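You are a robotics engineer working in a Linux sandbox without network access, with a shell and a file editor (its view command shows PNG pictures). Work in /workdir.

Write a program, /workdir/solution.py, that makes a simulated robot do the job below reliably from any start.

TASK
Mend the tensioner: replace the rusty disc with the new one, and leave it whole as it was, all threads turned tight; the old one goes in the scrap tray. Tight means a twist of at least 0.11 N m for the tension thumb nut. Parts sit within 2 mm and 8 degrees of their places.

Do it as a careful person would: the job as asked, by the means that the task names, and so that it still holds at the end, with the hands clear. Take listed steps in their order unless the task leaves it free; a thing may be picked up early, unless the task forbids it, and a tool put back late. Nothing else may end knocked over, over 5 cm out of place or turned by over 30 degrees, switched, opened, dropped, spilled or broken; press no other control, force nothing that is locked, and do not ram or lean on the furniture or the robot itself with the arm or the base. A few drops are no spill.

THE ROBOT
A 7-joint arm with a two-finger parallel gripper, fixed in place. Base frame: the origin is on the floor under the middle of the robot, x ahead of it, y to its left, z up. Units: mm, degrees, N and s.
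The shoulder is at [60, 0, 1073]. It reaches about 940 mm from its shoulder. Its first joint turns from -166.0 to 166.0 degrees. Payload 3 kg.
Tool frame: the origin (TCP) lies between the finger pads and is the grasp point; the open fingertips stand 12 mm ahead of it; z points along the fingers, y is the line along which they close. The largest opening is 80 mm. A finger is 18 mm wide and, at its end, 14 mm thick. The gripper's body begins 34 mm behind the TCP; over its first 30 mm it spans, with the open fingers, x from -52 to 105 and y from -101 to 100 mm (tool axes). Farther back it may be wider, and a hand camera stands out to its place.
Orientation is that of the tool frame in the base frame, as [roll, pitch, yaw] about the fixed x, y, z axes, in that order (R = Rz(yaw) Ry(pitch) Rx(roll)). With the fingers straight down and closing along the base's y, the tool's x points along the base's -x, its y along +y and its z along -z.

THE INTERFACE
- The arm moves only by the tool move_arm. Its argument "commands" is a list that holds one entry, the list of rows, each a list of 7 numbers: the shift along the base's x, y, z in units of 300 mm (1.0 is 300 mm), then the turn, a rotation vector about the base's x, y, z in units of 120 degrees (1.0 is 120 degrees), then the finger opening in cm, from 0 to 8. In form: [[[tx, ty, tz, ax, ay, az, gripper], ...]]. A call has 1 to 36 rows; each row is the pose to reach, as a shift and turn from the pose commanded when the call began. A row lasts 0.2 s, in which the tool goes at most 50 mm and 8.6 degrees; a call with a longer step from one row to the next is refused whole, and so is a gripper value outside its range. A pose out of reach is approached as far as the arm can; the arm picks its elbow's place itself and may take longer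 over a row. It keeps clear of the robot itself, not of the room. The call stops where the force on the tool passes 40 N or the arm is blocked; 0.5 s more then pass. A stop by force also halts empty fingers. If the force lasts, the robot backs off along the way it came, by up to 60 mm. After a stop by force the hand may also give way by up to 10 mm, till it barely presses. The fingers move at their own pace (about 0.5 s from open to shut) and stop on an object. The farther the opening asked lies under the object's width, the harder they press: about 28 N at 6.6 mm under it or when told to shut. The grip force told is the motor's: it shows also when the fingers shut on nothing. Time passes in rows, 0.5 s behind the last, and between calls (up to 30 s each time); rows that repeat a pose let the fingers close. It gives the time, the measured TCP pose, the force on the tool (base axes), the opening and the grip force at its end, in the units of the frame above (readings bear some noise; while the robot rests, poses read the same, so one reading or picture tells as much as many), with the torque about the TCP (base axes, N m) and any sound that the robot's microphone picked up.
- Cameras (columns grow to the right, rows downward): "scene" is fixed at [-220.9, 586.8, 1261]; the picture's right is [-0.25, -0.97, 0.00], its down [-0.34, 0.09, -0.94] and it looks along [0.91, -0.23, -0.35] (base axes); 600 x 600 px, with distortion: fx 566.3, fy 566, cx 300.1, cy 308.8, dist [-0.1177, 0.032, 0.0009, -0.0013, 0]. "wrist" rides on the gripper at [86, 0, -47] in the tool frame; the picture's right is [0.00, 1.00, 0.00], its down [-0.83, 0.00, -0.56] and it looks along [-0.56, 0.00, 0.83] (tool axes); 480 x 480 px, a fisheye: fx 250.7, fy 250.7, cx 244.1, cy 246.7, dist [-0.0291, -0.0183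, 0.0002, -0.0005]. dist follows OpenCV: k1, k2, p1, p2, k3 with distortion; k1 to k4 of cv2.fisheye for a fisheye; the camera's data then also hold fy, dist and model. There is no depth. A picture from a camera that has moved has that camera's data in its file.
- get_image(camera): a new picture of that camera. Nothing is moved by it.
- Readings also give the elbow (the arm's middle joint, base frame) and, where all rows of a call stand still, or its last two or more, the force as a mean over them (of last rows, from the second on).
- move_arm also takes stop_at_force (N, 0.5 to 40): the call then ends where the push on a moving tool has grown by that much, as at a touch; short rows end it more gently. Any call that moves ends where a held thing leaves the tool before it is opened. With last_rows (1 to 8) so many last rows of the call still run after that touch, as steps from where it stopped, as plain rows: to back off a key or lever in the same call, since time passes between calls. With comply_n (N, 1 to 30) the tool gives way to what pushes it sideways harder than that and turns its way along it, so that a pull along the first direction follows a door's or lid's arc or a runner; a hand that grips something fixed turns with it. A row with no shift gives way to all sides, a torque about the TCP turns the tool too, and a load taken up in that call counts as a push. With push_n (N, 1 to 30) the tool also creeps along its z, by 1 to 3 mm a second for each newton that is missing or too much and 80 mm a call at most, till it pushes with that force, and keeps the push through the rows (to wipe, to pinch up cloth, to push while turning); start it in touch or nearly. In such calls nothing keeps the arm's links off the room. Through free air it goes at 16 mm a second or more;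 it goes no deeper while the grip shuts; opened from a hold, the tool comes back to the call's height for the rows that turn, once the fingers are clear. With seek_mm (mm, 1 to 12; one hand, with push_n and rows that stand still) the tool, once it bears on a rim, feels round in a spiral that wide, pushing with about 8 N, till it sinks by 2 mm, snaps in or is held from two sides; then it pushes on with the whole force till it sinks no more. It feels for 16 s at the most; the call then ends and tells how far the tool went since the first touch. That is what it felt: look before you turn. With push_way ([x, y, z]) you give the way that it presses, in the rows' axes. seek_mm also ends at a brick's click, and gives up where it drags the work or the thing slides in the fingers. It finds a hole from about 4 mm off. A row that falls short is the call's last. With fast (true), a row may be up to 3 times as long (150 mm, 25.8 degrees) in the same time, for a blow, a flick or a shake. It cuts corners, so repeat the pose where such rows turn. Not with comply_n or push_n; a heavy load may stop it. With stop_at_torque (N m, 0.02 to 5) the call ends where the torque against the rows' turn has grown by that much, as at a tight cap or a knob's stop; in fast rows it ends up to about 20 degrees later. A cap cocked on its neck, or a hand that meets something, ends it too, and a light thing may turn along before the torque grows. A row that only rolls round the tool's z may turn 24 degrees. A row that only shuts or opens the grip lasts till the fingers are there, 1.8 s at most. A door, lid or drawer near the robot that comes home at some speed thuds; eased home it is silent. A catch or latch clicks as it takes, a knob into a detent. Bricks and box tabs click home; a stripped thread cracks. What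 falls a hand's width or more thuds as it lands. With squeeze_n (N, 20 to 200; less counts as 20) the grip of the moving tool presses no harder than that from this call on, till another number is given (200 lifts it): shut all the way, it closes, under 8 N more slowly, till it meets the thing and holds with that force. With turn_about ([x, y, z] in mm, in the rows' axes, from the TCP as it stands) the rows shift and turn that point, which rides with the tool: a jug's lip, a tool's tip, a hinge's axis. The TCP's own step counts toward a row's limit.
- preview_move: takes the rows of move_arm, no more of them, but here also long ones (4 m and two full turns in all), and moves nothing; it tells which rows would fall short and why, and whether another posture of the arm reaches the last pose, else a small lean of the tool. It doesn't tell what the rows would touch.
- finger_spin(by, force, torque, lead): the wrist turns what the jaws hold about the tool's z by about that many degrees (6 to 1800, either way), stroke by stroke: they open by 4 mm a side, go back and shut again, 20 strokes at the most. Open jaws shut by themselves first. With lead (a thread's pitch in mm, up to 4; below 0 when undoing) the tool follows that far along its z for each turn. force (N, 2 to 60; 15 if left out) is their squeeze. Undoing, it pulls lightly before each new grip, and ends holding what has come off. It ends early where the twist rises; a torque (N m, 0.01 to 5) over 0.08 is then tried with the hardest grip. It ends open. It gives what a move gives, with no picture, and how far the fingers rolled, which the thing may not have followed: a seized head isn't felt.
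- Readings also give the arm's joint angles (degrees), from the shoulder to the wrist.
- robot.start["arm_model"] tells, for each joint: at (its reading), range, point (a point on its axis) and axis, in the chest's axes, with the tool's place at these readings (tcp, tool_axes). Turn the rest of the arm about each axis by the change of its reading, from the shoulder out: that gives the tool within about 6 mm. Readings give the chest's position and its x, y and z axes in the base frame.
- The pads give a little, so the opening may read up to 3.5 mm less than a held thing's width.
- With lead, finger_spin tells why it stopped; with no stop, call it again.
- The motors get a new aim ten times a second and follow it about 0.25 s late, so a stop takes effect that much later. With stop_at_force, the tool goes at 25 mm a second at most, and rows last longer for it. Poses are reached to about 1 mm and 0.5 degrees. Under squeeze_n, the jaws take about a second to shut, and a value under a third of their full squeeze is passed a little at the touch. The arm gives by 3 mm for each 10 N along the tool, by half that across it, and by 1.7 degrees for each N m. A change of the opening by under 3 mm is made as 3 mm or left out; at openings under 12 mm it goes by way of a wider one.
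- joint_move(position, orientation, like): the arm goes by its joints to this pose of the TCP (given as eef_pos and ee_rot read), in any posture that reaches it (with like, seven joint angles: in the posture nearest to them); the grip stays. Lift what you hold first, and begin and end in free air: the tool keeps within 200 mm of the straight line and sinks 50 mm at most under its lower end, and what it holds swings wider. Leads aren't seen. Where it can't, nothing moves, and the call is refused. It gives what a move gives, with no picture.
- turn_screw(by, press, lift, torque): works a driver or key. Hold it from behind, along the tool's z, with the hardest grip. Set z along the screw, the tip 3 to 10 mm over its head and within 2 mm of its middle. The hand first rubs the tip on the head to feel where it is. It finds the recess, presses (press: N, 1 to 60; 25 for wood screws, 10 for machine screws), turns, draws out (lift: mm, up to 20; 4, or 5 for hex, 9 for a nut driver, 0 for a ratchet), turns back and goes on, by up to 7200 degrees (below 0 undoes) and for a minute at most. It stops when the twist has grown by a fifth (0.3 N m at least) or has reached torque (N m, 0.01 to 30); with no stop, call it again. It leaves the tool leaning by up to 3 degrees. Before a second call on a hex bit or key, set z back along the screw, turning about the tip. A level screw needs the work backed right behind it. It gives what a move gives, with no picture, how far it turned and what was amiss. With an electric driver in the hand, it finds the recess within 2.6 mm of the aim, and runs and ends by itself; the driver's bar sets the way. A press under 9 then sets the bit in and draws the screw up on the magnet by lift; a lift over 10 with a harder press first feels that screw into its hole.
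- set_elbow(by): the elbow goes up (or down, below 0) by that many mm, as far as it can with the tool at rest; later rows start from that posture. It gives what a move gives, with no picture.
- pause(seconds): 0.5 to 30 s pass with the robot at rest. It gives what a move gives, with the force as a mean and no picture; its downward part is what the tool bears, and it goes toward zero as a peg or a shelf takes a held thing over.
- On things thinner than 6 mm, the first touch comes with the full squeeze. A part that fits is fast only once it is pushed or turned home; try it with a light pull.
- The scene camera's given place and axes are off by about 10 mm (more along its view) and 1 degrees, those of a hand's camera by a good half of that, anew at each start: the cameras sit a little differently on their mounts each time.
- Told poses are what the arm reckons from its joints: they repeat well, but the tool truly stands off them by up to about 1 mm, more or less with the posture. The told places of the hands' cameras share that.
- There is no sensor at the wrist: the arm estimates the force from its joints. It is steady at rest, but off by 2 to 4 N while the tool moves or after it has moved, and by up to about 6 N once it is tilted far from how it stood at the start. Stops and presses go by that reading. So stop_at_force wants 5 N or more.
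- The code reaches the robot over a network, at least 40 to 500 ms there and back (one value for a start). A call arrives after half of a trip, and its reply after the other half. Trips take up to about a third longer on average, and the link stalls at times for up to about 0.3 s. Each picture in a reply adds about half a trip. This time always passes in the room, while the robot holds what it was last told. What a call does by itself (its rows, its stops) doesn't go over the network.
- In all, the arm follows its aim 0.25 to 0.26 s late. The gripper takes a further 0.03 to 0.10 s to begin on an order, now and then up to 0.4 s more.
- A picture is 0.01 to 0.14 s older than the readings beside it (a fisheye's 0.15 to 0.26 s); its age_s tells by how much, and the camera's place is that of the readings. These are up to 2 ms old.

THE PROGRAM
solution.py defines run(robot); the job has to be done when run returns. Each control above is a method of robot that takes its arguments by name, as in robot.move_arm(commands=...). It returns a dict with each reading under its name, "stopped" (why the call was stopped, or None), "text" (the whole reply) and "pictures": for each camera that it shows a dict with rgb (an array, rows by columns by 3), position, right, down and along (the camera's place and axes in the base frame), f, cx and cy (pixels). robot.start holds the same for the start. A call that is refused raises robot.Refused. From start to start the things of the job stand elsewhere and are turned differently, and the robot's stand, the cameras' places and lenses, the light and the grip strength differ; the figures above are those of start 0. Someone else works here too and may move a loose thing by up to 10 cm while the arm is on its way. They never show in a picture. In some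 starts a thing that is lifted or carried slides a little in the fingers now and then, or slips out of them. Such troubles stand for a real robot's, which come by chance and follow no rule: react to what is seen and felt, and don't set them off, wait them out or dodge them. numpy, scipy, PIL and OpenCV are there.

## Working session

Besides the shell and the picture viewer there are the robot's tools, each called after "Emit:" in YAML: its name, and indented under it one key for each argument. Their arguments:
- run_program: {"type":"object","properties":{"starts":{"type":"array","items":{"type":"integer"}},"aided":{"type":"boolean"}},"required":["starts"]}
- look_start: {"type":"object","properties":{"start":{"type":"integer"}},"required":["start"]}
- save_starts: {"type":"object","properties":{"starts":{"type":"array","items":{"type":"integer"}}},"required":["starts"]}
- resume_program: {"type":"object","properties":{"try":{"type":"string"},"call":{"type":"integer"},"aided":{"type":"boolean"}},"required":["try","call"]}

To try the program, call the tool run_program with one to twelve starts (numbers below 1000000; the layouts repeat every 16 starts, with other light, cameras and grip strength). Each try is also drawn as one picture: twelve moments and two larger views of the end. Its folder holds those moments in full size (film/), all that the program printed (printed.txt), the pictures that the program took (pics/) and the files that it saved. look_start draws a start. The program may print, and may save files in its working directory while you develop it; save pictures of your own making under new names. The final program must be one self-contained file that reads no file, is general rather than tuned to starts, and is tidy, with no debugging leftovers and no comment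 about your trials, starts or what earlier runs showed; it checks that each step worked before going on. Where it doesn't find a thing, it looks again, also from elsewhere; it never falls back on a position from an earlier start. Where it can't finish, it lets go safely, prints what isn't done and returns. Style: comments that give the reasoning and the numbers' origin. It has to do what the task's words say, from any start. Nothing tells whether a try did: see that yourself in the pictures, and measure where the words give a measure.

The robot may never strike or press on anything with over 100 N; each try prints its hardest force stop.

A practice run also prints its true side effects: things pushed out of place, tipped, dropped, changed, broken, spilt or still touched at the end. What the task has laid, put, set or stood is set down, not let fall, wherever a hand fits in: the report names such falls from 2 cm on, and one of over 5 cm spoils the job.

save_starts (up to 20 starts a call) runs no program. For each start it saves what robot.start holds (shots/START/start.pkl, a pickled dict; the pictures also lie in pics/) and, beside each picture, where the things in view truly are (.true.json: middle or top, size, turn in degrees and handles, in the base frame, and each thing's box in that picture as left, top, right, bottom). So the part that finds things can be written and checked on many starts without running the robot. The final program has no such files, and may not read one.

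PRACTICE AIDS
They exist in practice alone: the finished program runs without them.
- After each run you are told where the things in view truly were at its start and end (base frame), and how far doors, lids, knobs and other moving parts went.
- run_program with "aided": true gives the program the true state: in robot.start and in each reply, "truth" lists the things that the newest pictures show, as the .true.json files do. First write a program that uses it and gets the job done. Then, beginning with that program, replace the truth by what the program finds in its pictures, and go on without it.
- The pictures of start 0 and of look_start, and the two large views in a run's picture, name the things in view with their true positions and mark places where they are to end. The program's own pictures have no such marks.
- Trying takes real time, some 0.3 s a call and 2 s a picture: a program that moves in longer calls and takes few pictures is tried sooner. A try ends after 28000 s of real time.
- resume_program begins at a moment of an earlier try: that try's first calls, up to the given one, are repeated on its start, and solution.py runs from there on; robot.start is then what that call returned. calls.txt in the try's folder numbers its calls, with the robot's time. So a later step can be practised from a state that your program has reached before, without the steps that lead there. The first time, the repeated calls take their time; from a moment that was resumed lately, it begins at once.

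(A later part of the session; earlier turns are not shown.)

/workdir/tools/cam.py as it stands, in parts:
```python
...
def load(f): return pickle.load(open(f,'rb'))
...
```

```bash
cd /workdir; cat tools/base.py; cat tools/aided.py; cat tools/cam.py
```

```text
import numpy as np, cv2, pickle, time
from scipy.spatial.transform import Rotation as Rot
U = np.array([1, -1, 0]) / 2 ** .5; V = np.array([1, 1, 0]) / 2 ** .5; Z = np.array([0, 0, 1.])
def rot_of(r): return Rot.from_euler('xyz', r['ee_rot'], degrees=True)
def down(yaw, pitch=0.0):
    return Rot.from_euler('z', yaw, degrees=True) * Rot.from_euler('x', 180, degrees=True) * Rot.from_euler('y', pitch, degrees=True)

class Arm:
    def __init__(s, robot):
        s.robot = robot; s.r = robot.start; s.grip = s.r['gripper_width']; s.n = 0
        s.sync()
    def sync(s): s.cp = s.pos; s.cr = s.rot
    @property
    def pos(s): return np.array(s.r['eef_pos'], float)
    @property
    def rot(s): return rot_of(s.r)
    def show(s, tag=''):
        r = s.r
        print(tag, 't', r['clock'], 'pos', r['eef_pos'], 'err', np.round(s.pos - s.cp, 1), 'rot', r['ee_rot'], 'F', r['wrist_force'], 'T', r['ft_torque'], 'w', r['gripper_width'], r['finger_force'], 'stop', r['stopped'])
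    def go(s, pos=None, rot=None, grip=None, step=40., astep=7., hold=1, **kw):
        if grip is not None: s.grip = grip
        d = np.zeros(3) if pos is None else np.array(pos, float) - s.cp
        rv = np.zeros(3) if rot is None else np.degrees((rot * s.cr.inv()).as_rotvec())
        n = int(max(1, np.ceil(np.linalg.norm(d) / step), np.ceil(np.linalg.norm(rv) / astep)))
        k = int(np.ceil(n / (36 - hold)))
        for j in range(k):
            m = int(np.ceil(n / k))
            rows = [[*(d / k * i / m / 300), *(rv / k * i / m / 120), min(8, s.grip / 10)] for i in range(1, m + 1)]
            rows += [rows[-1]] * hold
            s.r = s.robot.move_arm(commands=[[[float(v) for v in r] for r in rows]], **kw)
            if s.r['stopped']: s.sync(); break
            s.cp = s.cp + d / k; s.cr = Rot.from_rotvec(rv / k, degrees=True) * s.cr
        return s.r
    def snap(s, name, cam='wrist'):
        r = s.robot.get_image(camera=cam)
        p = r['pictures'][cam]
        d = dict(p); d['eef_pos'] = s.r['eef_pos']; d['ee_rot'] = s.r['ee_rot']; d['truth'] = r.get('truth'); d['width'] = s.r['gripper_width']
        pickle.dump(d, open(f'{name}.pkl', 'wb'))
        s.truth = r.get('truth')
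        return d
    def tell(s, *names):
        for t in s.truth or []:
            if any(n in t['name'] for n in names): print('    truth', t)
def brief(r):
    return ' | '.join(l for l in r['text'].split('\n') if not l.startswith(('chest', 'elbow', 'joint')))
class Aided(Arm):
    def go(s, *a, **k):
        r = Arm.go(s, *a, **k)
        if not r['stopped'] and not k:
            s.cp = s.cp + 0.2 * (s.pos - s.cp); s.cr = Rot.from_rotvec(0.2 * (s.rot * s.cr.inv()).as_rotvec()) * s.cr
        s.watch(); return r
    held = None; last = {}; rel = None
    def key(s, t):
        n = t['name']
        if n == 'disc':
            c = np.array(t['centre'])
            if 'new' not in s.last and c[2] < 860: return 'new'
            if 'disc' not in s.last: return 'disc'
            return min(('new', 'disc'), key=lambda k: np.linalg.norm(np.array(s.last[k]['centre']) - c) + 200 * (abs(s.last[k]['tilt'] - t['tilt']) > 120) if k in s.last else 1e9)
        if n == 'scrap tray': return 'tray' if 'top' in t else None
        return {'release washer': 'washer', 'beehive spring': 'spring', 'tension thumb nut': 'nut', 'rusty disc': 'rusty', 'tensioner block': 'block', 'pegboard': 'board', 'tensioner leaflet': 'leaflet'}.get(n)
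    def watch(s, r=None):
        r = r or s.r
        for l in r['text'].split('\n'):
            if not l.startswith(('clock', 'eef', 'ee_rot', 'wrist_f', 'ft_t', 'gripper_w', 'finger_f', 'joint', 'elbow', 'chest', 'mean f', 'the tool went', 'fingers rolled', 'strokes')) and 'as much as was asked' not in l and 'it sank' not in l and 'camera' not in l and 'picture' not in l: print('  TEXT', r.get('clock'), l[:150])
        for t in r.get('truth') or []:
            k = s.key(t)
            if not k: continue
            c = np.array(t.get('centre', t.get('top')))
            if k == s.held:
                rel = np.r_[s.rot.inv().apply(c - s.pos), t['tilt']]
                if s.rel is None or np.abs(rel - s.rel).max() > 1.6: print('  INHAND', s.r['clock'], k, np.round(rel, 1).tolist(), 'w', s.r['gripper_width'], 'at', s.pos); s.rel = rel
            elif k in s.last and (np.linalg.norm(c - s.last[k].get('centre', s.last[k].get('top'))) > 2.5): print('  MOVED', s.r['clock'], k, s.last[k].get('centre', s.last[k].get('top')), s.last[k]['yaw'], '->', c, t['yaw'], t.get('tilt'))
            s.last[k] = t
    def snap(s, name, cam='wrist'):
        d = Arm.snap(s, name, cam); s.watch(dict(truth=d['truth'], text='clock')); return d
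    def xy(s, k): return np.array([*s.last[k].get('centre', s.last[k].get('top'))[:2], 0])

class Lost(Exception): pass
def reach(z): return 88 + np.sqrt(719 ** 2 - (z + 207 - 1073) ** 2) - 8
def within(P):
    d = P[:2] - [60, 0]; n = np.linalg.norm(d)
    return np.r_[np.array([60, 0]) + d * min(1, reach(P[2]) / n), P[2]]

def run(robot):
    import sys; sys.stdout = open('log.txt', 'w', buffering=1)
    a = Aided(robot); a.watch()
    try: job(robot, a)
    except Lost as e:
        print('LOST', e); a.held = None
        a.go(a.cp + Z * max(0, 1000 - a.cp[2]), D); a.snap('lost0'); a.snap('lost_scene', 'scene')
        a.go(within(a.xy('washer') * 0 + a.cp - 40 * V + Z * 80), D); a.snap('lost1')
        print({k: (t.get('centre'), t.get('tilt')) for k, t in a.last.items()})
D = down(225)
def job(robot, a):
    T = a.xy('nut')
    a.go(a.cp + Z * max(0, 1160 - a.cp[2]))
    a.go(within(T + Z * 1150 - 60 * V - 30 * U), D); a.snap('s0'); T = a.xy('nut')
    a.go(within(T + Z * 1050 - 40 * V - 140 * U), D); a.snap('s1'); T = a.xy('nut')
    for i, (du, dv, z, yaw) in enumerate([(0, 0, 1020, 225), (0, 0, 960, 225), (0, 0, 960, 140), (0, 0, 960, 310), (0, 0, 960, 395), (0, 0, 1020, 395), (-40, -30, 975, 310), (-60, -10, 975, 225), (0, -60, 975, 225)]):
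        if abs((down(yaw) * a.cr.inv()).magnitude()) > 2.5: a.go(rot=D)
        a.go(within(T + du * U + dv * V + Z * z), down(yaw), astep=8); a.snap(f'c{i}'); T = a.xy('nut')
    a.go(T + Z * 955, D, grip=0, hold=3, squeeze_n=60); a.snap('closed')
    a.go(T + Z * 935, D, step=2, stop_at_force=7, hold=0); print('nut top', a.pos[2] - 12)
    a.go(T + Z * 955, D); a.go(grip=42, hold=3); a.go(T + Z * 929.5, D, step=8); a.snap('nut_at')
    a.held = 'nut'; tot = 0
    for i in range(5):
        a.r = robot.finger_spin(by=-1800, lead=-1.0, force=20); a.sync(); a.watch(); tot += a.r['fingers rolled']
        if a.r['stopped']: break
    a.show(f'unscrewed {tot}'); a.grip = 0
    def check(name, w):
        if abs(a.r['gripper_width'] - w) > 2: raise Lost(f'{name} w {a.r["gripper_width"]} at {a.pos} t {a.r["clock"]}')
    a.go(a.cp + Z * 20, step=6, squeeze_n=60); check('nut', 25)
    a.go(rot=down(310)) if abs((D * a.cr.inv()).magnitude()) > 2 else None
    a.go(T + Z * 960, D); a.snap('nut_up'); check('nut', 25)
    T = a.xy('washer'); B = a.xy('new')
    parks = {n: B + U * u + V * -75 for n, u in dict(nut=-135, spring=-85, washer=-35, disc=15).items()}
    def put(P, z, w, name, R=D):
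        a.go(P + Z * 960, R); check(name, w); a.go(P + Z * (z + 8), R, step=25); check(name, w)
        a.go(P + Z * (z - 4), R, step=2, stop_at_force=7, hold=0); check(name, w); print('put', name, np.round(a.pos - P, 1).tolist()); a.snap(name + '_put')
        a.go(grip=w + 10, hold=3); a.held = None
        a.go(P + Z * (z + 50), R, step=10); a.snap(name + '_left'); a.go(P + Z * 965, R)
    put(parks['nut'], 833.5, 25, 'nut')
    for name, z, w, foot in [('spring', 911, 19, 898), ('washer', 905.3, 23, 892), ('disc', 899.5, 30, 887), ('rusty', 894.4, 30, 882)]:
        a.go(T + Z * 965, D, grip=w + 15); a.snap(name + '_above'); T = a.xy(name)
        a.go(T + Z * 950, D); a.go(T + Z * (z + 8), D, step=20); a.go(T + Z * z, D, step=3, stop_at_force=9, hold=0)
        a.go(grip=0, hold=6); a.held = name; a.rel = None; a.snap(name + '_shut'); check(name, w)
        a.go(T + Z * 960, D, step=8); a.snap(name + '_up'); check(name, w)
        if name != 'rusty': put(parks[name], 820 + z - foot, w, name)
    S = a.xy('tray'); a.go(within(T + (S - T) * .3 - 30 * V + Z * 1060), D); a.snap('tray0'); S = a.xy('tray'); check('rusty', 30)
    obs = [T + 15 * (U * np.cos(t) + V * np.sin(t)) for t in np.arange(0, 6.3, .5)] + [T + U * (((a.xy('leaflet') - T) @ U - 215) if 'leaflet' in a.last else 255) + V * v for v in range(-150, 80, 10)] + [T + U * u + V * 90 for u in range(50, 260, 10)]
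    def clear(yaw):
        q = down(yaw).inv().apply(np.array(obs) - S)
        return min(np.hypot(np.maximum(0, np.maximum(x0 - q[:, 0], q[:, 0] - x1)), np.maximum(0, np.abs(q[:, 1]) - y)).min() for x0, x1, y in [(-52, 35, 101), (35, 108, 30)])
    S0 = S; best = []
    for du in (0, -8, -16):
        for dv in (0, -6):
            S = S0 + du * U + dv * V; best += [(min(clear(y), 25) - .02 * abs(y - 225) + .1 * (du + dv), y, du, dv) for y in range(135, 330, 10)]
    _, yaw, du, dv = max(best); S = S0 + du * U + dv * V; print('tray yaw', yaw, du, dv, clear(yaw))
    a.go(rot=down(yaw)); a.go(S + Z * 1000, down(yaw)); a.snap('tray1')
    put(S, 836.5, 30, 'rusty', down(yaw))
    for name, dz, w, z in [('new', 12, 30, 894), ('disc', 12.7, 30, 899.5), ('washer', 13, 23, 905), ('spring', 13, 19, 911), ('nut', 13.5, 25, 929)]:
        P = a.xy(name); zp = (840 if name == 'new' else 820) + dz
        a.go(P + Z * 965, D, grip=w + 15); a.snap(name + '_high'); P = a.xy(name); a.go(P + Z * (zp + 45), D); a.snap(name + '_over'); P = a.xy(name)
        a.go(P + Z * (zp + 15), D); a.go(P + Z * zp, D, step=5, stop_at_force=9, hold=0)
        a.go(grip=0, hold=6); a.held = name; a.rel = None; a.snap(name + '_shut2'); check(name, w)
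        a.go(P + Z * (zp + 15), D, step=5); check(name, w)
        a.go(P + Z * 965, D); check(name, w); a.go(T + Z * 965, D); a.snap(name + '_post'); check(name, w)
        if 'block' in a.last and np.linalg.norm(a.xy('block') - T) > 1.5: T = a.xy('block')
        a.go(T + Z * 945, D, step=8); check(name, w)
        a.go(T + Z * 928, D, step=1.5, stop_at_force=7, hold=0); print('touch', name, np.round(a.pos - T, 1).tolist(), (a.r['stopped'] or '')[:30]); check(name, w)
        if name == 'nut' and a.pos[2] < 937.5: break
        a.r = robot.move_arm(commands=[[[0, 0, 0, 0, 0, 0, 0]] * 3], push_n=5, seek_mm=4); a.sync(); a.watch(); print('seek', np.round(a.pos - T, 1).tolist())
        if name == 'nut': break
        a.snap(name + '_seated'); a.go(grip=w + 12, hold=3); a.held = None; a.go(T + Z * 965, D, step=10); a.snap(name + '_done')
    tot = 0
    for i in range(5):
        a.r = robot.finger_spin(by=1800, lead=1.0, force=20, torque=0.2); a.sync(); a.watch(); tot += a.r['fingers rolled']; print('spin', tot, a.r['eef_pos'], a.r['ee_rot'], a.last['nut'])
        if a.r['stopped']: break
        a.grip = 38; a.go(a.xy('nut') + Z * (935 - tot / 360), down(a.r['ee_rot'][2]), step=3)
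    a.show(f'tight {tot}'); print(a.last['nut']['yaw'], a.last['washer']['yaw'])
    for i in range(2):
        a.go(grip=0, hold=5, squeeze_n=200); t0 = a.r['ft_torque'][2]
        a.go(rot=a.cr * Rot.from_euler('z', 4, degrees=True), astep=2, hold=0); t1 = a.r['ft_torque'][2]
        a.go(grip=36, hold=3); print('twist', t0, t1, a.r['ft_torque'][2], a.last['nut']['yaw'], a.last['washer']['yaw'])
    a.held = None; a.go(a.cp + Z * 40, step=10); a.snap('end')
import numpy as np, cv2, pickle
def load(f): return pickle.load(open(f,'rb'))
def project(p, X):
    X=np.asarray(X,float); A=np.array([p['right'],p['down'],p['along']]); c=(X-p['position'])@A.T
    k=p['dist']
    if p['model']=='fisheye':
        r=np.hypot(c[...,0],c[...,1]); th=np.arctan2(r,c[...,2]); t2=th*th
        d=th*(1+t2*(k[0]+t2*(k[1]+t2*(k[2]+t2*k[3]))))/np.maximum(r,1e-9)
        x=c[...,0]*d; y=c[...,1]*d
    else:
        a=c[...,0]/c[...,2]; b=c[...,1]/c[...,2]; r2=a*a+b*b; g=1+r2*(k[0]+r2*(k[1]+r2*k[4]))
        x=a*g+2*k[2]*a*b+k[3]*(r2+2*a*a); y=b*g+k[2]*(r2+2*b*b)+2*k[3]*a*b
    return np.stack([p['f']*x+p['cx'],p['fy']*y+p['cy']],-1)
def plane(p, O, e1, e2, w, h, s):
    a=(np.arange(int(w*s))+.5)/s-w/2; b=h/2-(np.arange(int(h*s))+.5)/s
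    X=np.array(O)+a[None,:,None]*np.array(e1)+b[:,None,None]*np.array(e2)
    uv=project(p,X).astype(np.float32)
    return cv2.remap(p['rgb'],uv[...,0],uv[...,1],cv2.INTER_CUBIC)
def grid(im,w,h,s,step=5,z0=0):
    im=im.copy()
    for x in np.arange(-int(w/2/step)*step,w/2,step):
        c=int((x+w/2)*s); cv2.line(im,(c,0),(c,8),(0,255,255),1); cv2.putText(im,str(int(x)),(c-8,20),0,.35,(0,255,255),1)
    for y in np.arange(-int(h/2/step)*step,h/2,step):
        c=int((h/2-y)*s); cv2.line(im,(0,c),(8,c),(0,255,255),1); cv2.putText(im,str(int(y+z0)),(10,c+4),0,.35,(0,255,255),1)
    return im
U=np.array([1,-1,0])/2**.5; V=np.array([1,1,0])/2**.5; Z=np.array([0,0,1.])
```

```bash
cd /workdir; for s in 1 2 4 5; do echo "=== $s"; cut -c1-170 runs/014_start$s/log.txt; done
```

```text
=== 1
nut top 930.9
  INHAND 104.8 nut [0.2, 0.4, 5.0, 0.0] w 38.5 at [646.5 506.  931. ]
  TEXT 207.4 stopped: it has come off its thread and is still held
unscrewed -2180.0 t 207.4 pos [647.0, 505.8, 938.8] err [0. 0. 0.] rot [-179.7, -0.3, 66.0] F [0.2, 0.8, -0.4] T [0.23, 0.12, -0.04] w 24.4 18.5 stop it has come off its 
put nut [0.2, 0.2, 832.1]
  INHAND 236.2 spring [-0.1, -0.4, 3.8, 0.0] w 18.5 at [646.7 506.2 910.8]
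put spring [-0.4, 0.4, 832.7]
  INHAND 257.1 washer [1.0, -0.4, 9.9, 0.0] w 22.4 at [647.5 506.  904.9]
put washer [0.1, 0.3, 833.0]
  INHAND 277.4 disc [0.2, -0.5, 9.1, 0.0] w 29.6 at [646.8 505.5 899.1]
put disc [0.7, -0.5, 832.3]
  INHAND 297.8 rusty [0.1, -0.7, 9.7, 180.0] w 29.5 at [646.6 506.6 894.7]
tray yaw 145 0 0 33.805321778687755
put rusty [-0.5, 0.3, 836.5]
  INHAND 325.5 new [0.3, 0.1, 8.7, 180.0] w 29.6 at [532.3 564.1 851.7]
touch new [0.1, 0.1, 928.1] 
seek [0.0, -0.3, 893.7]
  INHAND 351.6 disc [0.6, 0.1, 9.4, 0.0] w 29.6 at [490.5 500.3 832.4]
touch disc [0.2, 0.3, 928.5] 
seek [-0.5, 0.4, 899.6]
  INHAND 377.2 washer [0.6, 0.1, 10.1, 0.0] w 22.4 at [454.5 536.4 833.1]
touch washer [0.0, 0.3, 928.4] 
seek [0.6, 0.6, 904.8]
  INHAND 404.7 spring [-0.1, -0.1, 4.0, 1.0] w 18.5 at [418.9 571.  833. ]
touch spring [0.1, 0.3, 927.7] 
seek [-0.5, -0.6, 910.7]
  INHAND 431.7 nut [0.2, -0.2, 5.8, 0.0] w 24.3 at [384.  606.3 833.8]
touch nut [-0.4, -0.4, 936.2] stopped in row 8: the force on
spin 1010.0 [646.5, 506.2, 933.5] [179.8, -0.1, 114.2] {'name': 'tension thumb nut', 'centre': [647.0, 505.0, 927.0], 'size': [25.0, 26.0, 15.0], 'yaw': -155.0, 'tilt': 0
  INHAND 562.8 nut [-1.4, 0.0, 6.4, 0.0] w 38.5 at [646.4 506.3 930.4]
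spin 1910.0 [646.4, 506.3, 930.4] [179.7, 0.0, 113.3] {'name': 'tension thumb nut', 'centre': [647.0, 505.0, 924.0], 'size': [25.0, 26.0, 15.0], 'yaw': 23.0, 'tilt': 0, '
  INHAND 563.8 nut [0.5, 0.3, 6.1, 0.0] w 38.5 at [647.  504.5 930.1]
  TEXT 599.0 stopped: the twist at the wrist rose to the torque asked for
spin 2192.0 [646.6, 505.6, 929.4] [-180.0, -0.5, -120.4] {'name': 'tension thumb nut', 'centre': [647.0, 505.0, 923.0], 'size': [25.0, 26.0, 15.0], 'yaw': 114.0, 'tilt': 
tight 2192.0 t 599.0 pos [646.6, 505.6, 929.4] err [0. 0. 0.] rot [-180.0, -0.5, -120.4] F [-0.4, 0.2, 2.0] T [0.34, 0.01, -0.06] w 38.5 0.1 stop the twist at the wrist r
114.0 -45.0
twist -0.15 0.21 -0.08 111.0 -45.0
twist 0.02 0.19 -0.12 107.0 -45.0
=== 2
nut top 931.7
  INHAND 112.6 nut [0.4, -0.3, 6.1, 0.0] w 38.6 at [435.3 505.6 932.1]
  TEXT 215.3 stopped: it has come off its thread and is still held
unscrewed -2210.0 t 215.3 pos [435.6, 505.2, 939.5] err [0. 0. 0.] rot [179.8, -0.6, 95.7] F [-0.5, -0.1, -0.3] T [-0.08, -0.06, -0.19] w 24.6 17.7 stop it has come off i
put nut [0.3, 0.2, 832.9]
  INHAND 250.7 spring [0.2, 0.5, 4.3, 0.0] w 18.6 at [434.5 505.8 911.3]
put spring [-0.7, 0.0, 833.0]
  INHAND 276.6 washer [0.3, 0.3, 10.1, 0.0] w 22.4 at [435.5 506.  905.1]
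put washer [0.7, -0.1, 832.9]
  INHAND 302.4 disc [0.5, 0.5, 9.6, 0.0] w 29.7 at [435.7 506.  899.6]
put disc [0.1, 0.3, 832.7]
  INHAND 329.1 rusty [0.1, 0.9, 9.8, 180.0] w 29.7 at [434.7 505.5 894.8]
tray yaw 225 0 0 32.492424049175014
put rusty [0.1, 1.1, 836.5]
touch new [0.1, -0.9, 927.7] 
seek [0.5, -1.3, 894.4]
touch disc [0.1, -0.9, 928.2] 
seek [0.9, -1.5, 899.8]
touch washer [0.6, 0.0, 928.5] 
seek [0.9, -0.4, 904.7]
touch spring [0.4, -0.3, 927.9] 
seek [0.8, -1.5, 911.4]
touch nut [0.3, 0.2, 940.7] stopped in row 7: the force on
seek [0.0, -1.4, 935.5]
spin 990.0 [435.1, 505.8, 933.8] [179.8, -0.4, 134.0] {'name': 'tension thumb nut', 'centre': [171.0, 606.0, 827.0], 'size': [25.0, 26.0, 15.0], 'yaw': 135.0, 'tilt': 0, 
  TEXT 594.0 stopped: the jaws are shut, and hold nothing
spin 990.0 [171.0, 605.9, 932.3] [179.8, 0.3, 133.9] {'name': 'tension thumb nut', 'centre': [171.0, 606.0, 827.0], 'size': [25.0, 26.0, 15.0], 'yaw': 135.0, 'tilt': 0, '
tight 990.0 t 594.0 pos [171.0, 605.9, 932.3] err [0. 0. 0.] rot [179.8, 0.3, 133.9] F [0.0, -1.1, 0.4] T [0.26, -0.3, -0.28] w 0.0 20.2 stop the jaws are shut, and hold 
135.0 -45.0
twist -0.28 -0.08 -0.11 135.0 -45.0
twist -0.11 -0.13 -0.12 135.0 -45.0
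=== 4
nut top 931.4
  INHAND 103.5 nut [-0.5, -0.4, 6.1, 0.0] w 38.5 at [576.5 505.3 932.1]
  TEXT 206.4 stopped: it has come off its thread and is still held
unscrewed -2190.0 t 206.4 pos [577.1, 505.4, 941.5] err [0. 0. 0.] rot [-179.6, -0.2, 75.2] F [-0.7, -0.3, -1.1] T [0.0, -0.23, -0.15] w 24.4 20.2 stop it has come off it
put nut [-0.2, -0.1, 834.0]
  INHAND 236.7 spring [0.6, -0.4, 3.4, 0.0] w 18.5 at [577.2 505.7 910.4]
put spring [0.4, 0.4, 832.3]
  INHAND 258.2 washer [0.1, 0.8, 10.2, 0.0] w 22.1 at [576.6 505.5 905.2]
put washer [-0.2, -0.0, 832.8]
  INHAND 279.2 disc [0.7, 0.4, 9.0, 0.0] w 29.6 at [576.8 506.2 899. ]
put disc [0.2, 0.1, 832.3]
  INHAND 300.1 rusty [-0.1, 0.1, 9.4, 180.0] w 29.4 at [577.  505.9 894.4]
tray yaw 225 -16 0 13.955410846827007
put rusty [0.4, 0.5, 836.5]
  INHAND 325.6 new [0.5, 0.7, 8.7, 180.0] w 29.6 at [461.8 563.9 851.7]
touch new [0.0, 0.1, 927.5] 
seek [-0.4, -0.4, 893.8]
  INHAND 351.6 disc [-0.8, 0.3, 9.7, 0.0] w 29.6 at [419.7 500.2 832.7]
touch disc [0.4, 0.0, 939.7] stopped in row 8: the force on
seek [-1.0, -1.1, 899.8]
  INHAND 379.0 washer [0.1, 0.1, 9.9, 0.0] w 22.1 at [384.1 536.  832.9]
touch washer [0.0, -0.2, 927.7] 
seek [-0.6, -1.2, 905.0]
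  INHAND 408.5 spring [-0.3, 0.3, 3.9, 0.0] w 18.5 at [349.  570.6 832.9]
touch spring [0.3, -0.5, 927.9] 
seek [-1.1, -1.2, 911.0]
  INHAND 437.7 nut [-1.2, 0.1, 5.2, 0.0] w 24.2 at [313.2 605.1 833.2]
touch nut [-0.3, -0.2, 939.9] stopped in row 9: the force on
seek [-1.2, -1.4, 935.1]
spin 1010.0 [576.6, 505.0, 932.8] [179.7, 0.8, 113.9] {'name': 'tension thumb nut', 'centre': [576.0, 505.0, 927.0], 'size': [25.0, 26.0, 15.0], 'yaw': -156.0, 'tilt': 0,
spin 1910.0 [576.4, 505.4, 929.1] [179.4, 0.3, 113.3] {'name': 'tension thumb nut', 'centre': [576.0, 505.0, 924.0], 'size': [25.0, 26.0, 15.0], 'yaw': 23.0, 'tilt': 0, '
  INHAND 576.8 nut [0.6, -0.1, 6.2, 0.0] w 38.5 at [576.4 504.5 930.2]
  TEXT 610.2 stopped: the twist at the wrist rose to the torque asked for
spin 2160.0 [576.6, 505.4, 929.9] [-180.0, 0.4, -93.5] {'name': 'tension thumb nut', 'centre': [576.0, 505.0, 923.0], 'size': [25.0, 26.0, 15.0], 'yaw': 117.0, 'tilt': 0,
tight 2160.0 t 610.2 pos [576.6, 505.4, 929.9] err [0. 0. 0.] rot [-180.0, 0.4, -93.5] F [-2.3, 2.8, 0.3] T [-0.38, -0.38, -0.11] w 38.5 0.1 stop the twist at the wrist r
117.0 -45.0
twist -0.16 0.06 -0.11 114.0 -45.0
twist -0.1 0.35 0.03 110.0 -45.0
=== 5
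nut top 931.0
  INHAND 109.0 nut [-0.3, 0.4, 7.3, 0.0] w 38.5 at [540.6 541.4 933.3]
  TEXT 214.5 stopped: it has come off its thread and is still held
unscrewed -2190.0 t 214.5 pos [540.4, 540.6, 942.0] err [0. 0. 0.] rot [-179.3, -0.9, 76.3] F [-0.2, 2.1, -1.3] T [-0.21, -0.08, -0.18] w 24.4 17.8 stop it has come off i
put nut [0.3, -0.3, 835.3]
  INHAND 247.5 spring [0.2, 0.1, 3.9, 0.0] w 18.2 at [541.2 541.1 910.9]
put spring [0.2, 0.0, 832.6]
  INHAND 271.2 washer [0.1, -0.1, 10.7, 0.0] w 22.1 at [541.  541.1 905.7]
put washer [0.4, 0.6, 833.7]
  INHAND 294.7 disc [-0.1, -0.0, 9.0, 0.0] w 29.4 at [540.9 540.9 899. ]
put disc [0.4, 0.1, 832.2]
  INHAND 318.1 rusty [0.0, -0.0, 9.4, 180.0] w 29.4 at [541.  541.  894.4]
tray yaw 135 0 0 39.17723625377491
put rusty [0.9, 0.2, 836.3]
  INHAND 350.7 new [-0.5, -0.1, 8.5, 180.0] w 29.4 at [425.6 598.7 851.5]
touch new [-0.2, -0.4, 928.2] 
seek [-1.3, -0.9, 893.4]
  INHAND 381.7 disc [-0.3, -0.7, 9.8, 0.0] w 29.4 at [384.3 535.3 832.8]
touch disc [-0.3, -0.4, 927.8] 
seek [-0.6, -0.4, 899.9]
  INHAND 412.1 washer [-0.2, -0.4, 9.9, 0.0] w 22.1 at [347.6 571.1 832.9]
touch washer [-0.1, -0.4, 927.2] 
seek [-0.8, -0.7, 904.7]
  INHAND 443.0 spring [-0.1, 0.0, 4.5, 0.0] w 18.2 at [312.9 605.9 833.5]
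  INHAND 448.5 spring [0.2, -0.1, 6.7, 4.0] w 17.4 at [541.1 540.2 964.7]
touch spring [-0.3, 0.1, 928.6] 
  INHAND 459.3 spring [-0.0, 0.4, 7.9, 2.0] w 17.2 at [541.3 541.7 914.9]
seek [0.3, 0.7, 914.9]
  INHAND 461.4 spring [0.1, 0.4, 7.8, 0.0] w 31.2 at [541.4 541.8 914.8]
  INHAND 473.3 nut [-0.5, -0.2, 5.3, 0.0] w 24.2 at [278.5 640.8 833.3]
touch nut [-0.6, 0.0, 935.3] stopped in row 8: the force on
spin 1000.0 [540.8, 540.7, 932.6] [-179.8, 0.9, 124.0] {'name': 'tension thumb nut', 'centre': [541.0, 541.0, 927.0], 'size': [25.0, 26.0, 15.0], 'yaw': -146.0, 'tilt': 0
spin 1900.0 [540.5, 540.9, 928.6] [179.9, 0.5, 123.7] {'name': 'tension thumb nut', 'centre': [541.0, 541.0, 924.0], 'size': [25.0, 26.0, 15.0], 'yaw': 34.0, 'tilt': 0, '
  TEXT 645.2 stopped: the twist at the wrist rose to the torque asked for
spin 2182.0 [540.7, 541.0, 929.2] [180.0, 0.3, -119.9] {'name': 'tension thumb nut', 'centre': [541.0, 541.0, 923.0], 'size': [25.0, 26.0, 15.0], 'yaw': 114.0, 'tilt': 0,
tight 2182.0 t 645.2 pos [540.7, 541.0, 929.2] err [0. 0. 0.] rot [180.0, 0.3, -119.9] F [-0.9, 1.8, 0.1] T [-0.1, 0.01, 0.05] w 38.5 0.1 stop the twist at the wrist rose
114.0 -45.0
twist -0.01 0.13 -0.07 110.0 -46.0
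twist -0.04 0.23 -0.04 107.0 -46.0
```

```bash
cd /workdir; for s in 6 7 9 11 12 13 14 15; do echo "=== $s"; grep -v -E '^(spin|put|tight|twist|114|11[0-9]\.)' runs/014_start$s/log.txt | cut -c1-130 | awk '/INHAND/{k=$3; if(seen[k]++==0 && k!="nut"){next}} {print}' ; done
```

```text
=== 6
nut top 930.8
  INHAND 109.0 nut [-1.3, 1.3, 8.4, 0.0] w 38.4 at [433.8 577.3 934.4]
  INHAND 181.4 nut [-0.9, 1.1, 10.5, 0.0] w 38.4 at [433.9 576.7 938.5]
  TEXT 212.0 stopped: it has come off its thread and is still held
unscrewed -2200.0 t 212.0 pos [434.0, 576.8, 945.3] err [0. 0. 0.] rot [-179.4, -0.2, 86.5] F [-0.4, 0.4, -0.1] T [0.1, -0.01, -0.
  INHAND 218.7 nut [1.1, -0.4, 10.6, 1.0] w 23.9 at [434.  576.6 965.6]
  INHAND 230.8 nut [-1.2, 0.1, 11.4, 0.0] w 35.0 at [171.3 676.1 838.4]
  INHAND 255.2 spring [-0.6, -1.0, 4.0, 0.0] w 29.3 at [206.9 641.3 833. ]
tray yaw 225 0 0 0.0
touch new [-0.5, 0.2, 927.4] 
seek [-1.1, 0.2, 893.7]
touch disc [-0.4, 0.4, 927.8] 
seek [-0.2, 1.3, 899.2]
touch washer [-0.2, 0.7, 927.7] 
seek [-0.4, 1.7, 904.7]
touch spring [-0.3, 0.3, 927.3] 
seek [-0.7, 1.9, 910.7]
touch nut [0.0, 1.0, 935.0] stopped in row 11: the force o
  TEXT 573.5 stopped: the jaws are shut, and hold nothing
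135.0 -45.0
=== 7
nut top 931.1
  INHAND 118.5 nut [-0.2, 0.5, 6.9, 0.0] w 38.6 at [505.6 576.2 932.9]
  TEXT 222.3 stopped: it has come off its thread and is still held
unscrewed -2200.0 t 222.3 pos [506.0, 575.3, 943.2] err [0. 0. 0.] rot [180.0, 0.2, 85.7] F [1.7, -0.6, 0.9] T [0.0, 0.16, -0.1] w
  INHAND 350.7 rusty [-1.2, 0.7, 50.5, 180.0] w 5.0 at [505.8 575.6 959.5]
  MOVED 350.7 block [506.0, 576.0, 874.0] -45.0 -> [506. 576. 898.] -45.0 0
LOST rusty w 5.0 at [505.8 575.6 959.5] t 350.7
  MOVED 352.8 rusty [506.0, 577.0, 909.0] -21.0 -> [506. 576. 949.] -20.0 180
  MOVED 352.8 block [506.0, 576.0, 898.0] -45.0 -> [506. 576. 938.] -44.0 0
  MOVED 356.1 rusty [506.0, 576.0, 949.0] -20.0 -> [ 478.  548. 1029.] -19.0 179
  MOVED 356.1 block [506.0, 576.0, 938.0] -44.0 -> [ 478.  548. 1018.] -43.0 1
{'new': ([391.0, 634.0, 842.0], 180), 'disc': ([349.0, 571.0, 822.0], 0), 'washer': ([314.0, 606.0, 823.0], 0), 'spring': ([278.0,
=== 9
nut top 931.3
  INHAND 108.5 nut [0.6, 0.3, 7.0, 0.0] w 38.4 at [505.7 434.4 933. ]
  TEXT 208.1 stopped: it has come off its thread and is still held
unscrewed -2201.0 t 208.1 pos [505.8, 435.2, 942.0] err [0. 0. 0.] rot [179.3, 0.3, 86.7] F [-1.4, 0.6, -2.1] T [-0.11, -0.26, -0.
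  INHAND 265.8 washer [1.1, 0.0, 12.2, 0.0] w 22.3 at [313.8 464.7 841.2]
  INHAND 289.6 disc [0.6, 0.4, 11.2, 0.0] w 39.6 at [348.7 430.1 833.2]
tray yaw 165 0 0 25.291574887032112
  INHAND 309.2 rusty [-0.6, 0.6, 11.0, 180.0] w 29.5 at [ 528.3  255.6 1000. ]
touch new [0.4, 0.6, 927.8] 
seek [0.3, -0.5, 893.5]
  INHAND 355.1 disc [0.3, 0.0, 10.4, 0.0] w 29.8 at [348.2 430.2 833.4]
touch disc [0.9, 0.2, 928.7] 
seek [0.9, 0.5, 900.1]
  INHAND 383.3 washer [0.2, -0.4, 10.2, 0.0] w 22.3 at [312.9 464.4 833.2]
touch washer [0.0, 0.1, 927.7] 
seek [0.7, 0.4, 905.1]
  INHAND 413.0 spring [0.2, -0.1, 3.7, 1.0] w 18.7 at [277.1 500.2 832.7]
touch spring [0.5, 0.2, 928.0] 
seek [0.2, -1.1, 910.4]
  INHAND 440.4 nut [0.3, 0.0, 6.1, 0.0] w 24.5 at [243.2 535.2 834.1]
touch nut [0.7, -0.1, 935.9] stopped in row 11: the force o
  TEXT 605.7 stopped: the twist at the wrist rose to the torque asked for
=== 11
nut top 931.5
  INHAND 106.8 nut [0.8, -1.2, 4.9, 0.0] w 38.3 at [471.1 611.1 930.9]
  TEXT 209.4 stopped: it has come off its thread and is still held
unscrewed -2200.0 t 209.4 pos [470.1, 611.4, 939.8] err [0. 0. 0.] rot [179.6, 0.0, 85.7] F [1.3, 0.8, 0.4] T [-0.13, 0.0, 0.01] w
  INHAND 215.9 nut [-1.1, -0.1, 5.4, 1.0] w 24.4 at [470.6 611.1 960.4]
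  INHAND 294.7 disc [0.2, 0.5, 10.4, 0.0] w 39.6 at [313.5 606.8 832.4]
tray yaw 255 -8 -6 19.362398060633435
touch new [0.0, -0.6, 927.4] 
seek [0.6, -0.4, 893.9]
  INHAND 365.0 disc [0.8, 0.5, 9.5, 0.0] w 29.7 at [312.9 607.2 832.5]
touch disc [0.3, -0.2, 927.9] 
seek [0.3, -1.3, 899.4]
  INHAND 391.9 washer [0.9, 0.4, 10.0, 1.0] w 22.4 at [277.9 642.4 833. ]
touch washer [0.3, -0.3, 928.1] 
seek [0.3, -1.0, 905.2]
  INHAND 420.9 spring [-0.3, 0.1, 3.9, 0.0] w 18.5 at [241.9 676.7 832.9]
touch spring [0.0, -0.4, 928.2] 
seek [-0.4, -2.2, 910.7]
  INHAND 449.6 nut [0.3, 0.5, 6.0, 0.0] w 24.4 at [207.6 712.9 834. ]
touch nut [-0.1, 0.0, 940.7] stopped in row 7: the force on
seek [0.0, -1.0, 935.9]
  INHAND 523.1 nut [0.9, 0.2, 8.4, 0.0] w 38.3 at [470.4 611.2 935.4]
  INHAND 524.3 nut [0.8, 0.4, 4.5, 0.0] w 38.3 at [470.3 611.1 931.5]
  TEXT 615.6 stopped: the twist at the wrist rose to the torque asked for
=== 12
nut top 931.2
  INHAND 102.1 nut [-0.4, 0.2, 5.5, 0.0] w 38.4 at [576.  576.4 931.5]
  TEXT 203.3 stopped: it has come off its thread and is still held
unscrewed -2180.0 t 203.3 pos [576.4, 576.0, 939.9] err [0. 0. 0.] rot [-179.8, 0.1, 66.0] F [0.2, 1.2, -1.9] T [-0.32, 0.08, 0.03
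tray yaw 145 0 0 28.11329384265604
touch new [0.2, 0.1, 928.2] 
seek [0.8, 1.2, 893.9]
  INHAND 360.5 disc [0.0, -0.1, 9.6, 0.0] w 29.7 at [420.9 571.1 832.6]
touch disc [0.2, 0.5, 927.5] 
seek [0.4, 1.4, 899.4]
  INHAND 388.6 washer [0.5, 0.1, 10.0, 0.0] w 22.4 at [385.5 607.3 833. ]
touch washer [0.4, 0.3, 928.0] 
seek [1.1, 1.6, 904.5]
  INHAND 419.8 spring [0.1, -0.4, 4.0, 0.0] w 18.6 at [349.8 642.4 833. ]
touch spring [0.2, 0.3, 928.1] 
seek [0.7, 2.0, 910.5]
  INHAND 448.1 nut [-0.2, 0.2, 5.1, 0.0] w 24.4 at [314.  676.8 833.1]
touch nut [0.6, 1.1, 935.2] stopped in row 11: the force o
  TEXT 612.8 stopped: the twist at the wrist rose to the torque asked for
=== 13
nut top 932.0
  INHAND 121.5 nut [0.5, 0.2, 5.8, 0.0] w 38.4 at [505.7 646.6 931.8]
  TEXT 228.0 stopped: it has come off its thread and is still held
unscrewed -2191.0 t 228.0 pos [504.4, 645.6, 940.4] err [0. 0. 0.] rot [179.5, -0.1, 76.8] F [0.9, -0.6, 0.6] T [-0.03, 0.19, -0.1
tray yaw 135 -8 0 28.08535316173814
touch new [-0.4, -0.2, 937.6] stopped in row 9: the force on
seek [-0.5, -0.7, 894.1]
  INHAND 397.1 disc [0.7, -0.5, 10.1, 0.0] w 29.4 at [349.1 640.8 833.1]
touch disc [0.1, -0.1, 927.0] 
seek [0.8, 0.3, 900.2]
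  INHAND 428.8 washer [-0.1, 0.1, 10.0, 0.0] w 22.2 at [313.  676.8 833. ]
touch washer [0.0, 0.1, 927.7] 
seek [0.9, 0.2, 905.0]
  INHAND 460.1 spring [0.8, -0.2, 4.3, 0.0] w 18.3 at [278.4 713.7 833.3]
touch spring [0.4, 0.6, 927.5] 
seek [1.5, 1.2, 911.1]
  INHAND 491.5 nut [0.7, 0.2, 5.7, 0.0] w 24.3 at [242.6 747.4 833.7]
touch nut [0.2, -0.3, 935.4] stopped in row 10: the force o
  TEXT 665.0 stopped: the twist at the wrist rose to the torque asked for
=== 14
nut top 931.0
  INHAND 103.8 nut [-0.4, 0.8, 6.7, 0.0] w 38.4 at [611.4 470.7 932.7]
  TEXT 206.7 stopped: it has come off its thread and is still held
unscrewed -2180.0 t 206.7 pos [611.1, 470.5, 941.8] err [0. 0. 0.] rot [-179.8, 0.3, 65.1] F [0.1, -1.1, 0.5] T [0.09, 0.13, -0.14
  INHAND 212.6 nut [1.4, -0.1, 6.5, 0.0] w 24.3 at [612.  471.  961.5]
  INHAND 224.2 nut [-0.2, -0.4, 7.1, 0.0] w 35.2 at [348.6 570.1 834.1]
tray yaw 225 0 0 0.0
  MOVED 310.1 leaflet [918.0, 131.0, 953.0] -44.0 -> [925. 125. 953.] -45.0 0
touch new [-0.3, 0.6, 927.4] 
seek [-1.1, 0.2, 894.0]
touch disc [-0.4, 0.3, 939.0] stopped in row 8: the force on
seek [-1.4, -0.2, 900.1]
touch washer [-0.4, 0.2, 928.5] 
seek [-0.7, 0.9, 904.5]
touch spring [-0.2, 0.2, 927.8] 
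seek [-0.3, 0.1, 910.9]
touch nut [-0.5, 0.7, 935.5] stopped in row 10: the force o
  TEXT 544.7 stopped: the jaws are shut, and hold nothing
135.0 -45.0
=== 15
nut top 931.1
  INHAND 113.5 nut [-0.1, 0.6, 5.6, 0.0] w 38.4 at [540.4 541.3 931.6]
  TEXT 215.0 stopped: it has come off its thread and is still held
unscrewed -2191.0 t 215.0 pos [540.2, 541.3, 940.9] err [0. 0. 0.] rot [-179.8, -0.7, 75.6] F [-0.5, 0.6, -1.9] T [-0.06, 0.1, 0.0
  INHAND 216.7 nut [-0.1, 0.3, 7.6, 0.0] w 24.4 at [540.7 541.1 961.6]
tray yaw 225 -8 0 25.528391230996306
touch new [-0.2, -0.4, 928.1] 
seek [-1.1, -0.4, 894.3]
touch disc [0.0, -0.2, 927.9] 
seek [-0.6, -0.1, 899.9]
touch washer [-0.1, -0.4, 927.9] 
seek [-0.4, -0.3, 905.4]
touch spring [0.2, -0.4, 928.3] 
seek [-0.9, -0.6, 910.8]
touch nut [0.0, 0.7, 934.9] stopped in row 11: the force o
  TEXT 559.0 stopped: the jaws are shut, and hold nothing
135.0 -45.0
```

```bash
cd /workdir; ls runs/014_start2 | head -100 | tr '\n' ' '; python3 -c "
import pickle
for n in ['tray0','tray1','rusty_put','rusty_left','new_high','new_over','new_post','end']:
    d=pickle.load(open(f'runs/014_start2/{n}.pkl','rb')); print(n,d['eef_pos'],[(t['name'],t.get('centre',t.get('top'))) for t in (d['truth'] or [])][:8])
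"; tail -30 runs/014_start2/printed.txt | cut -c1-250; grep -n "get_image" runs/014_start2/calls.txt | wc -l;  grep -n "get_image" runs/014_start1/calls.txt | wc -l
```

```text
c0.pkl c1.pkl c2.pkl c3.pkl c4.pkl c5.pkl c6.pkl c7.pkl c8.pkl calls.txt closed.pkl disc_above.pkl disc_done.pkl disc_high.pkl disc_left.pkl disc_over.pkl disc_post.pkl disc_put.pkl disc_seated.pkl disc_shut.pkl disc_shut2.pkl disc_up.pkl end.pkl film film.png log.txt new_done.pkl new_high.pkl new_over.pkl new_post.pkl new_seated.pkl new_shut2.pkl nut_at.pkl nut_high.pkl nut_left.pkl nut_over.pkl nut_post.pkl nut_put.pkl nut_shut2.pkl nut_up.pkl pics printed.txt rusty_above.pkl rusty_left.pkl rusty_put.pkl rusty_shut.pkl rusty_up.pkl s0.pkl s1.pkl solution.py spring_above.pkl spring_done.pkl spring_high.pkl spring_left.pkl spring_over.pkl spring_post.pkl spring_put.pkl spring_seated.pkl spring_shut.pkl spring_shut2.pkl spring_up.pkl tray0.pkl tray1.pkl washer_above.pkl washer_done.pkl washer_high.pkl washer_left.pkl washer_over.pkl washer_post.pkl washer_put.pkl washer_seated.pkl washer_shut.pkl washer_shut2.pkl washer_up.pkl tray0 [435.6, 444.2, 1059.7] [('disc', [320.0, 564.0, 842.0]), ('disc', [277.0, 500.0, 822.0]), ('release washer', [242.0, 535.0, 823.0]), ('beehive spring', [206.0, 571.0, 829.0]), ('tension thumb nut', [171.0, 606.0, 827.0]), ('rusty disc', [435.0, 445.0, 1050.0]), ('scrap tray', [510.0, 372.0, 824.0]), ('tensioner block', [435.0, 506.0, 874.0])]
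tray1 [509.9, 371.5, 999.8] [('disc', [320.0, 564.0, 842.0]), ('disc', [277.0, 500.0, 822.0]), ('release washer', [242.0, 535.0, 823.0]), ('beehive spring', [206.0, 571.0, 829.0]), ('tension thumb nut', [171.0, 606.0, 827.0]), ('rusty disc', [509.0, 372.0, 990.0]), ('scrap tray', [510.0, 372.0, 824.0]), ('scrap tray', [510.0, 372.0, 832.0])]
rusty_put [510.1, 373.1, 836.5] [('disc', [320.0, 564.0, 842.0]), ('disc', [277.0, 500.0, 822.0]), ('release washer', [242.0, 535.0, 823.0]), ('beehive spring', [206.0, 571.0, 829.0]), ('tension thumb nut', [171.0, 606.0, 827.0]), ('rusty disc', [510.0, 374.0, 827.0]), ('scrap tray', [510.0, 372.0, 824.0]), ('scrap tray', [510.0, 372.0, 832.0])]
rusty_left [509.4, 370.9, 887.0] []
new_high [318.8, 563.5, 965.1] []
new_over [319.5, 563.4, 897.2] []
new_post [434.3, 505.9, 964.7] []
end [170.3, 606.0, 972.4] []
67
67
```

```bash
cd /workdir
cat tools/sheet.py tools/crops.py; python3 tools/sheet.py view/a.png 3 1 runs/014_start1/s0.pkl runs/014_start1/s1.pkl runs/014_start1/c0.pkl runs/014_start1/c1.pkl runs/014_start1/c3.pkl runs/014_start1/c6.pkl
```

```text
import sys, pickle, numpy as np, cv2
def load(f): return pickle.load(open(f,'rb'))
def tile(ims, cols):
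    h=max(i.shape[0] for i in ims); w=max(i.shape[1] for i in ims)
    ims=[cv2.copyMakeBorder(i,0,h-i.shape[0],0,w-i.shape[1],cv2.BORDER_CONSTANT) for i in ims]
    while len(ims)%cols: ims.append(np.zeros_like(ims[0]))
    return np.vstack([np.hstack(ims[i:i+cols]) for i in range(0,len(ims),cols)])
if __name__=='__main__':
    out=sys.argv[1]; cols=int(sys.argv[2]); sc=float(sys.argv[3]); ims=[]
    for f in sys.argv[4:]:
        im=load(f)['rgb'][::-1,::-1,::-1].copy()
        im=cv2.resize(im,None,fx=sc,fy=sc,interpolation=cv2.INTER_CUBIC)
        cv2.putText(im,f.split('/')[-1][:-4],(5,20),0,0.6,(0,255,255),1)
        ims.append(im)
    cv2.imwrite(out,tile(ims,cols))
import sys; sys.path.insert(0,'tools')
from cam import *; from sheet import tile
# usage: out cols scale y0 y1 x0 x1 files
out,cols,sc=sys.argv[1],int(sys.argv[2]),float(sys.argv[3]); y0,y1,x0,x1=map(int,sys.argv[4:8]); ims=[]
for f in sys.argv[8:]:
    im=load(f)['rgb'][::-1,::-1,::-1][y0:y1,x0:x1]
    im=cv2.resize(im,None,fx=sc,fy=sc,interpolation=cv2.INTER_CUBIC); cv2.putText(im,f.split('/')[-1][:-4],(5,15),0,0.5,(0,255,255),1); ims.append(im)
cv2.imwrite(out,tile(ims,cols))
```

View /workdir/view/a.png

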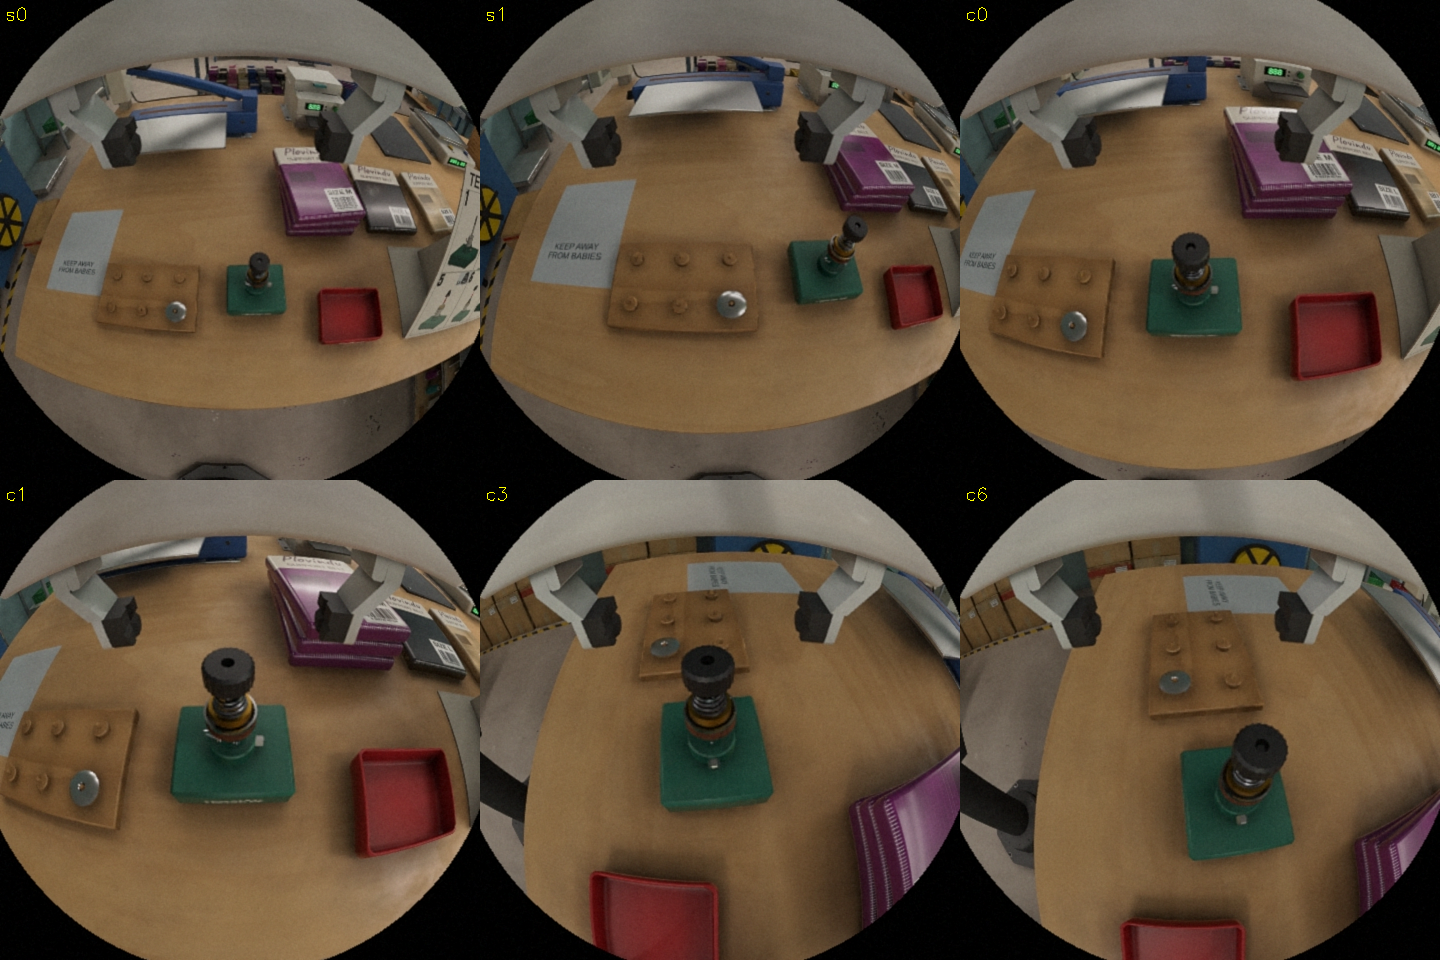

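```bash
cd /workdir; d=runs/014_start1; python3 tools/crops.py view/a.png 6 1.4 90 330 150 320 $d/{closed,nut_at,nut_up,nut_put,nut_left,spring_above,spring_shut,spring_up,spring_left,washer_above,washer_up,washer_left,disc_above,disc_up,disc_left,rusty_above,rusty_up,rusty_left}.pkl;  python3 tools/crops.py view/b.png 6 1.4 90 330 150 320 $d/{new_high,new_over,new_shut2,new_post,new_seated,new_done,disc_high,disc_over,disc_post,disc_done,washer_over,washer_post,washer_done,spring_over,spring_post,spring_done,nut_over,nut_post}.pkl
```

```text
(no output)
```

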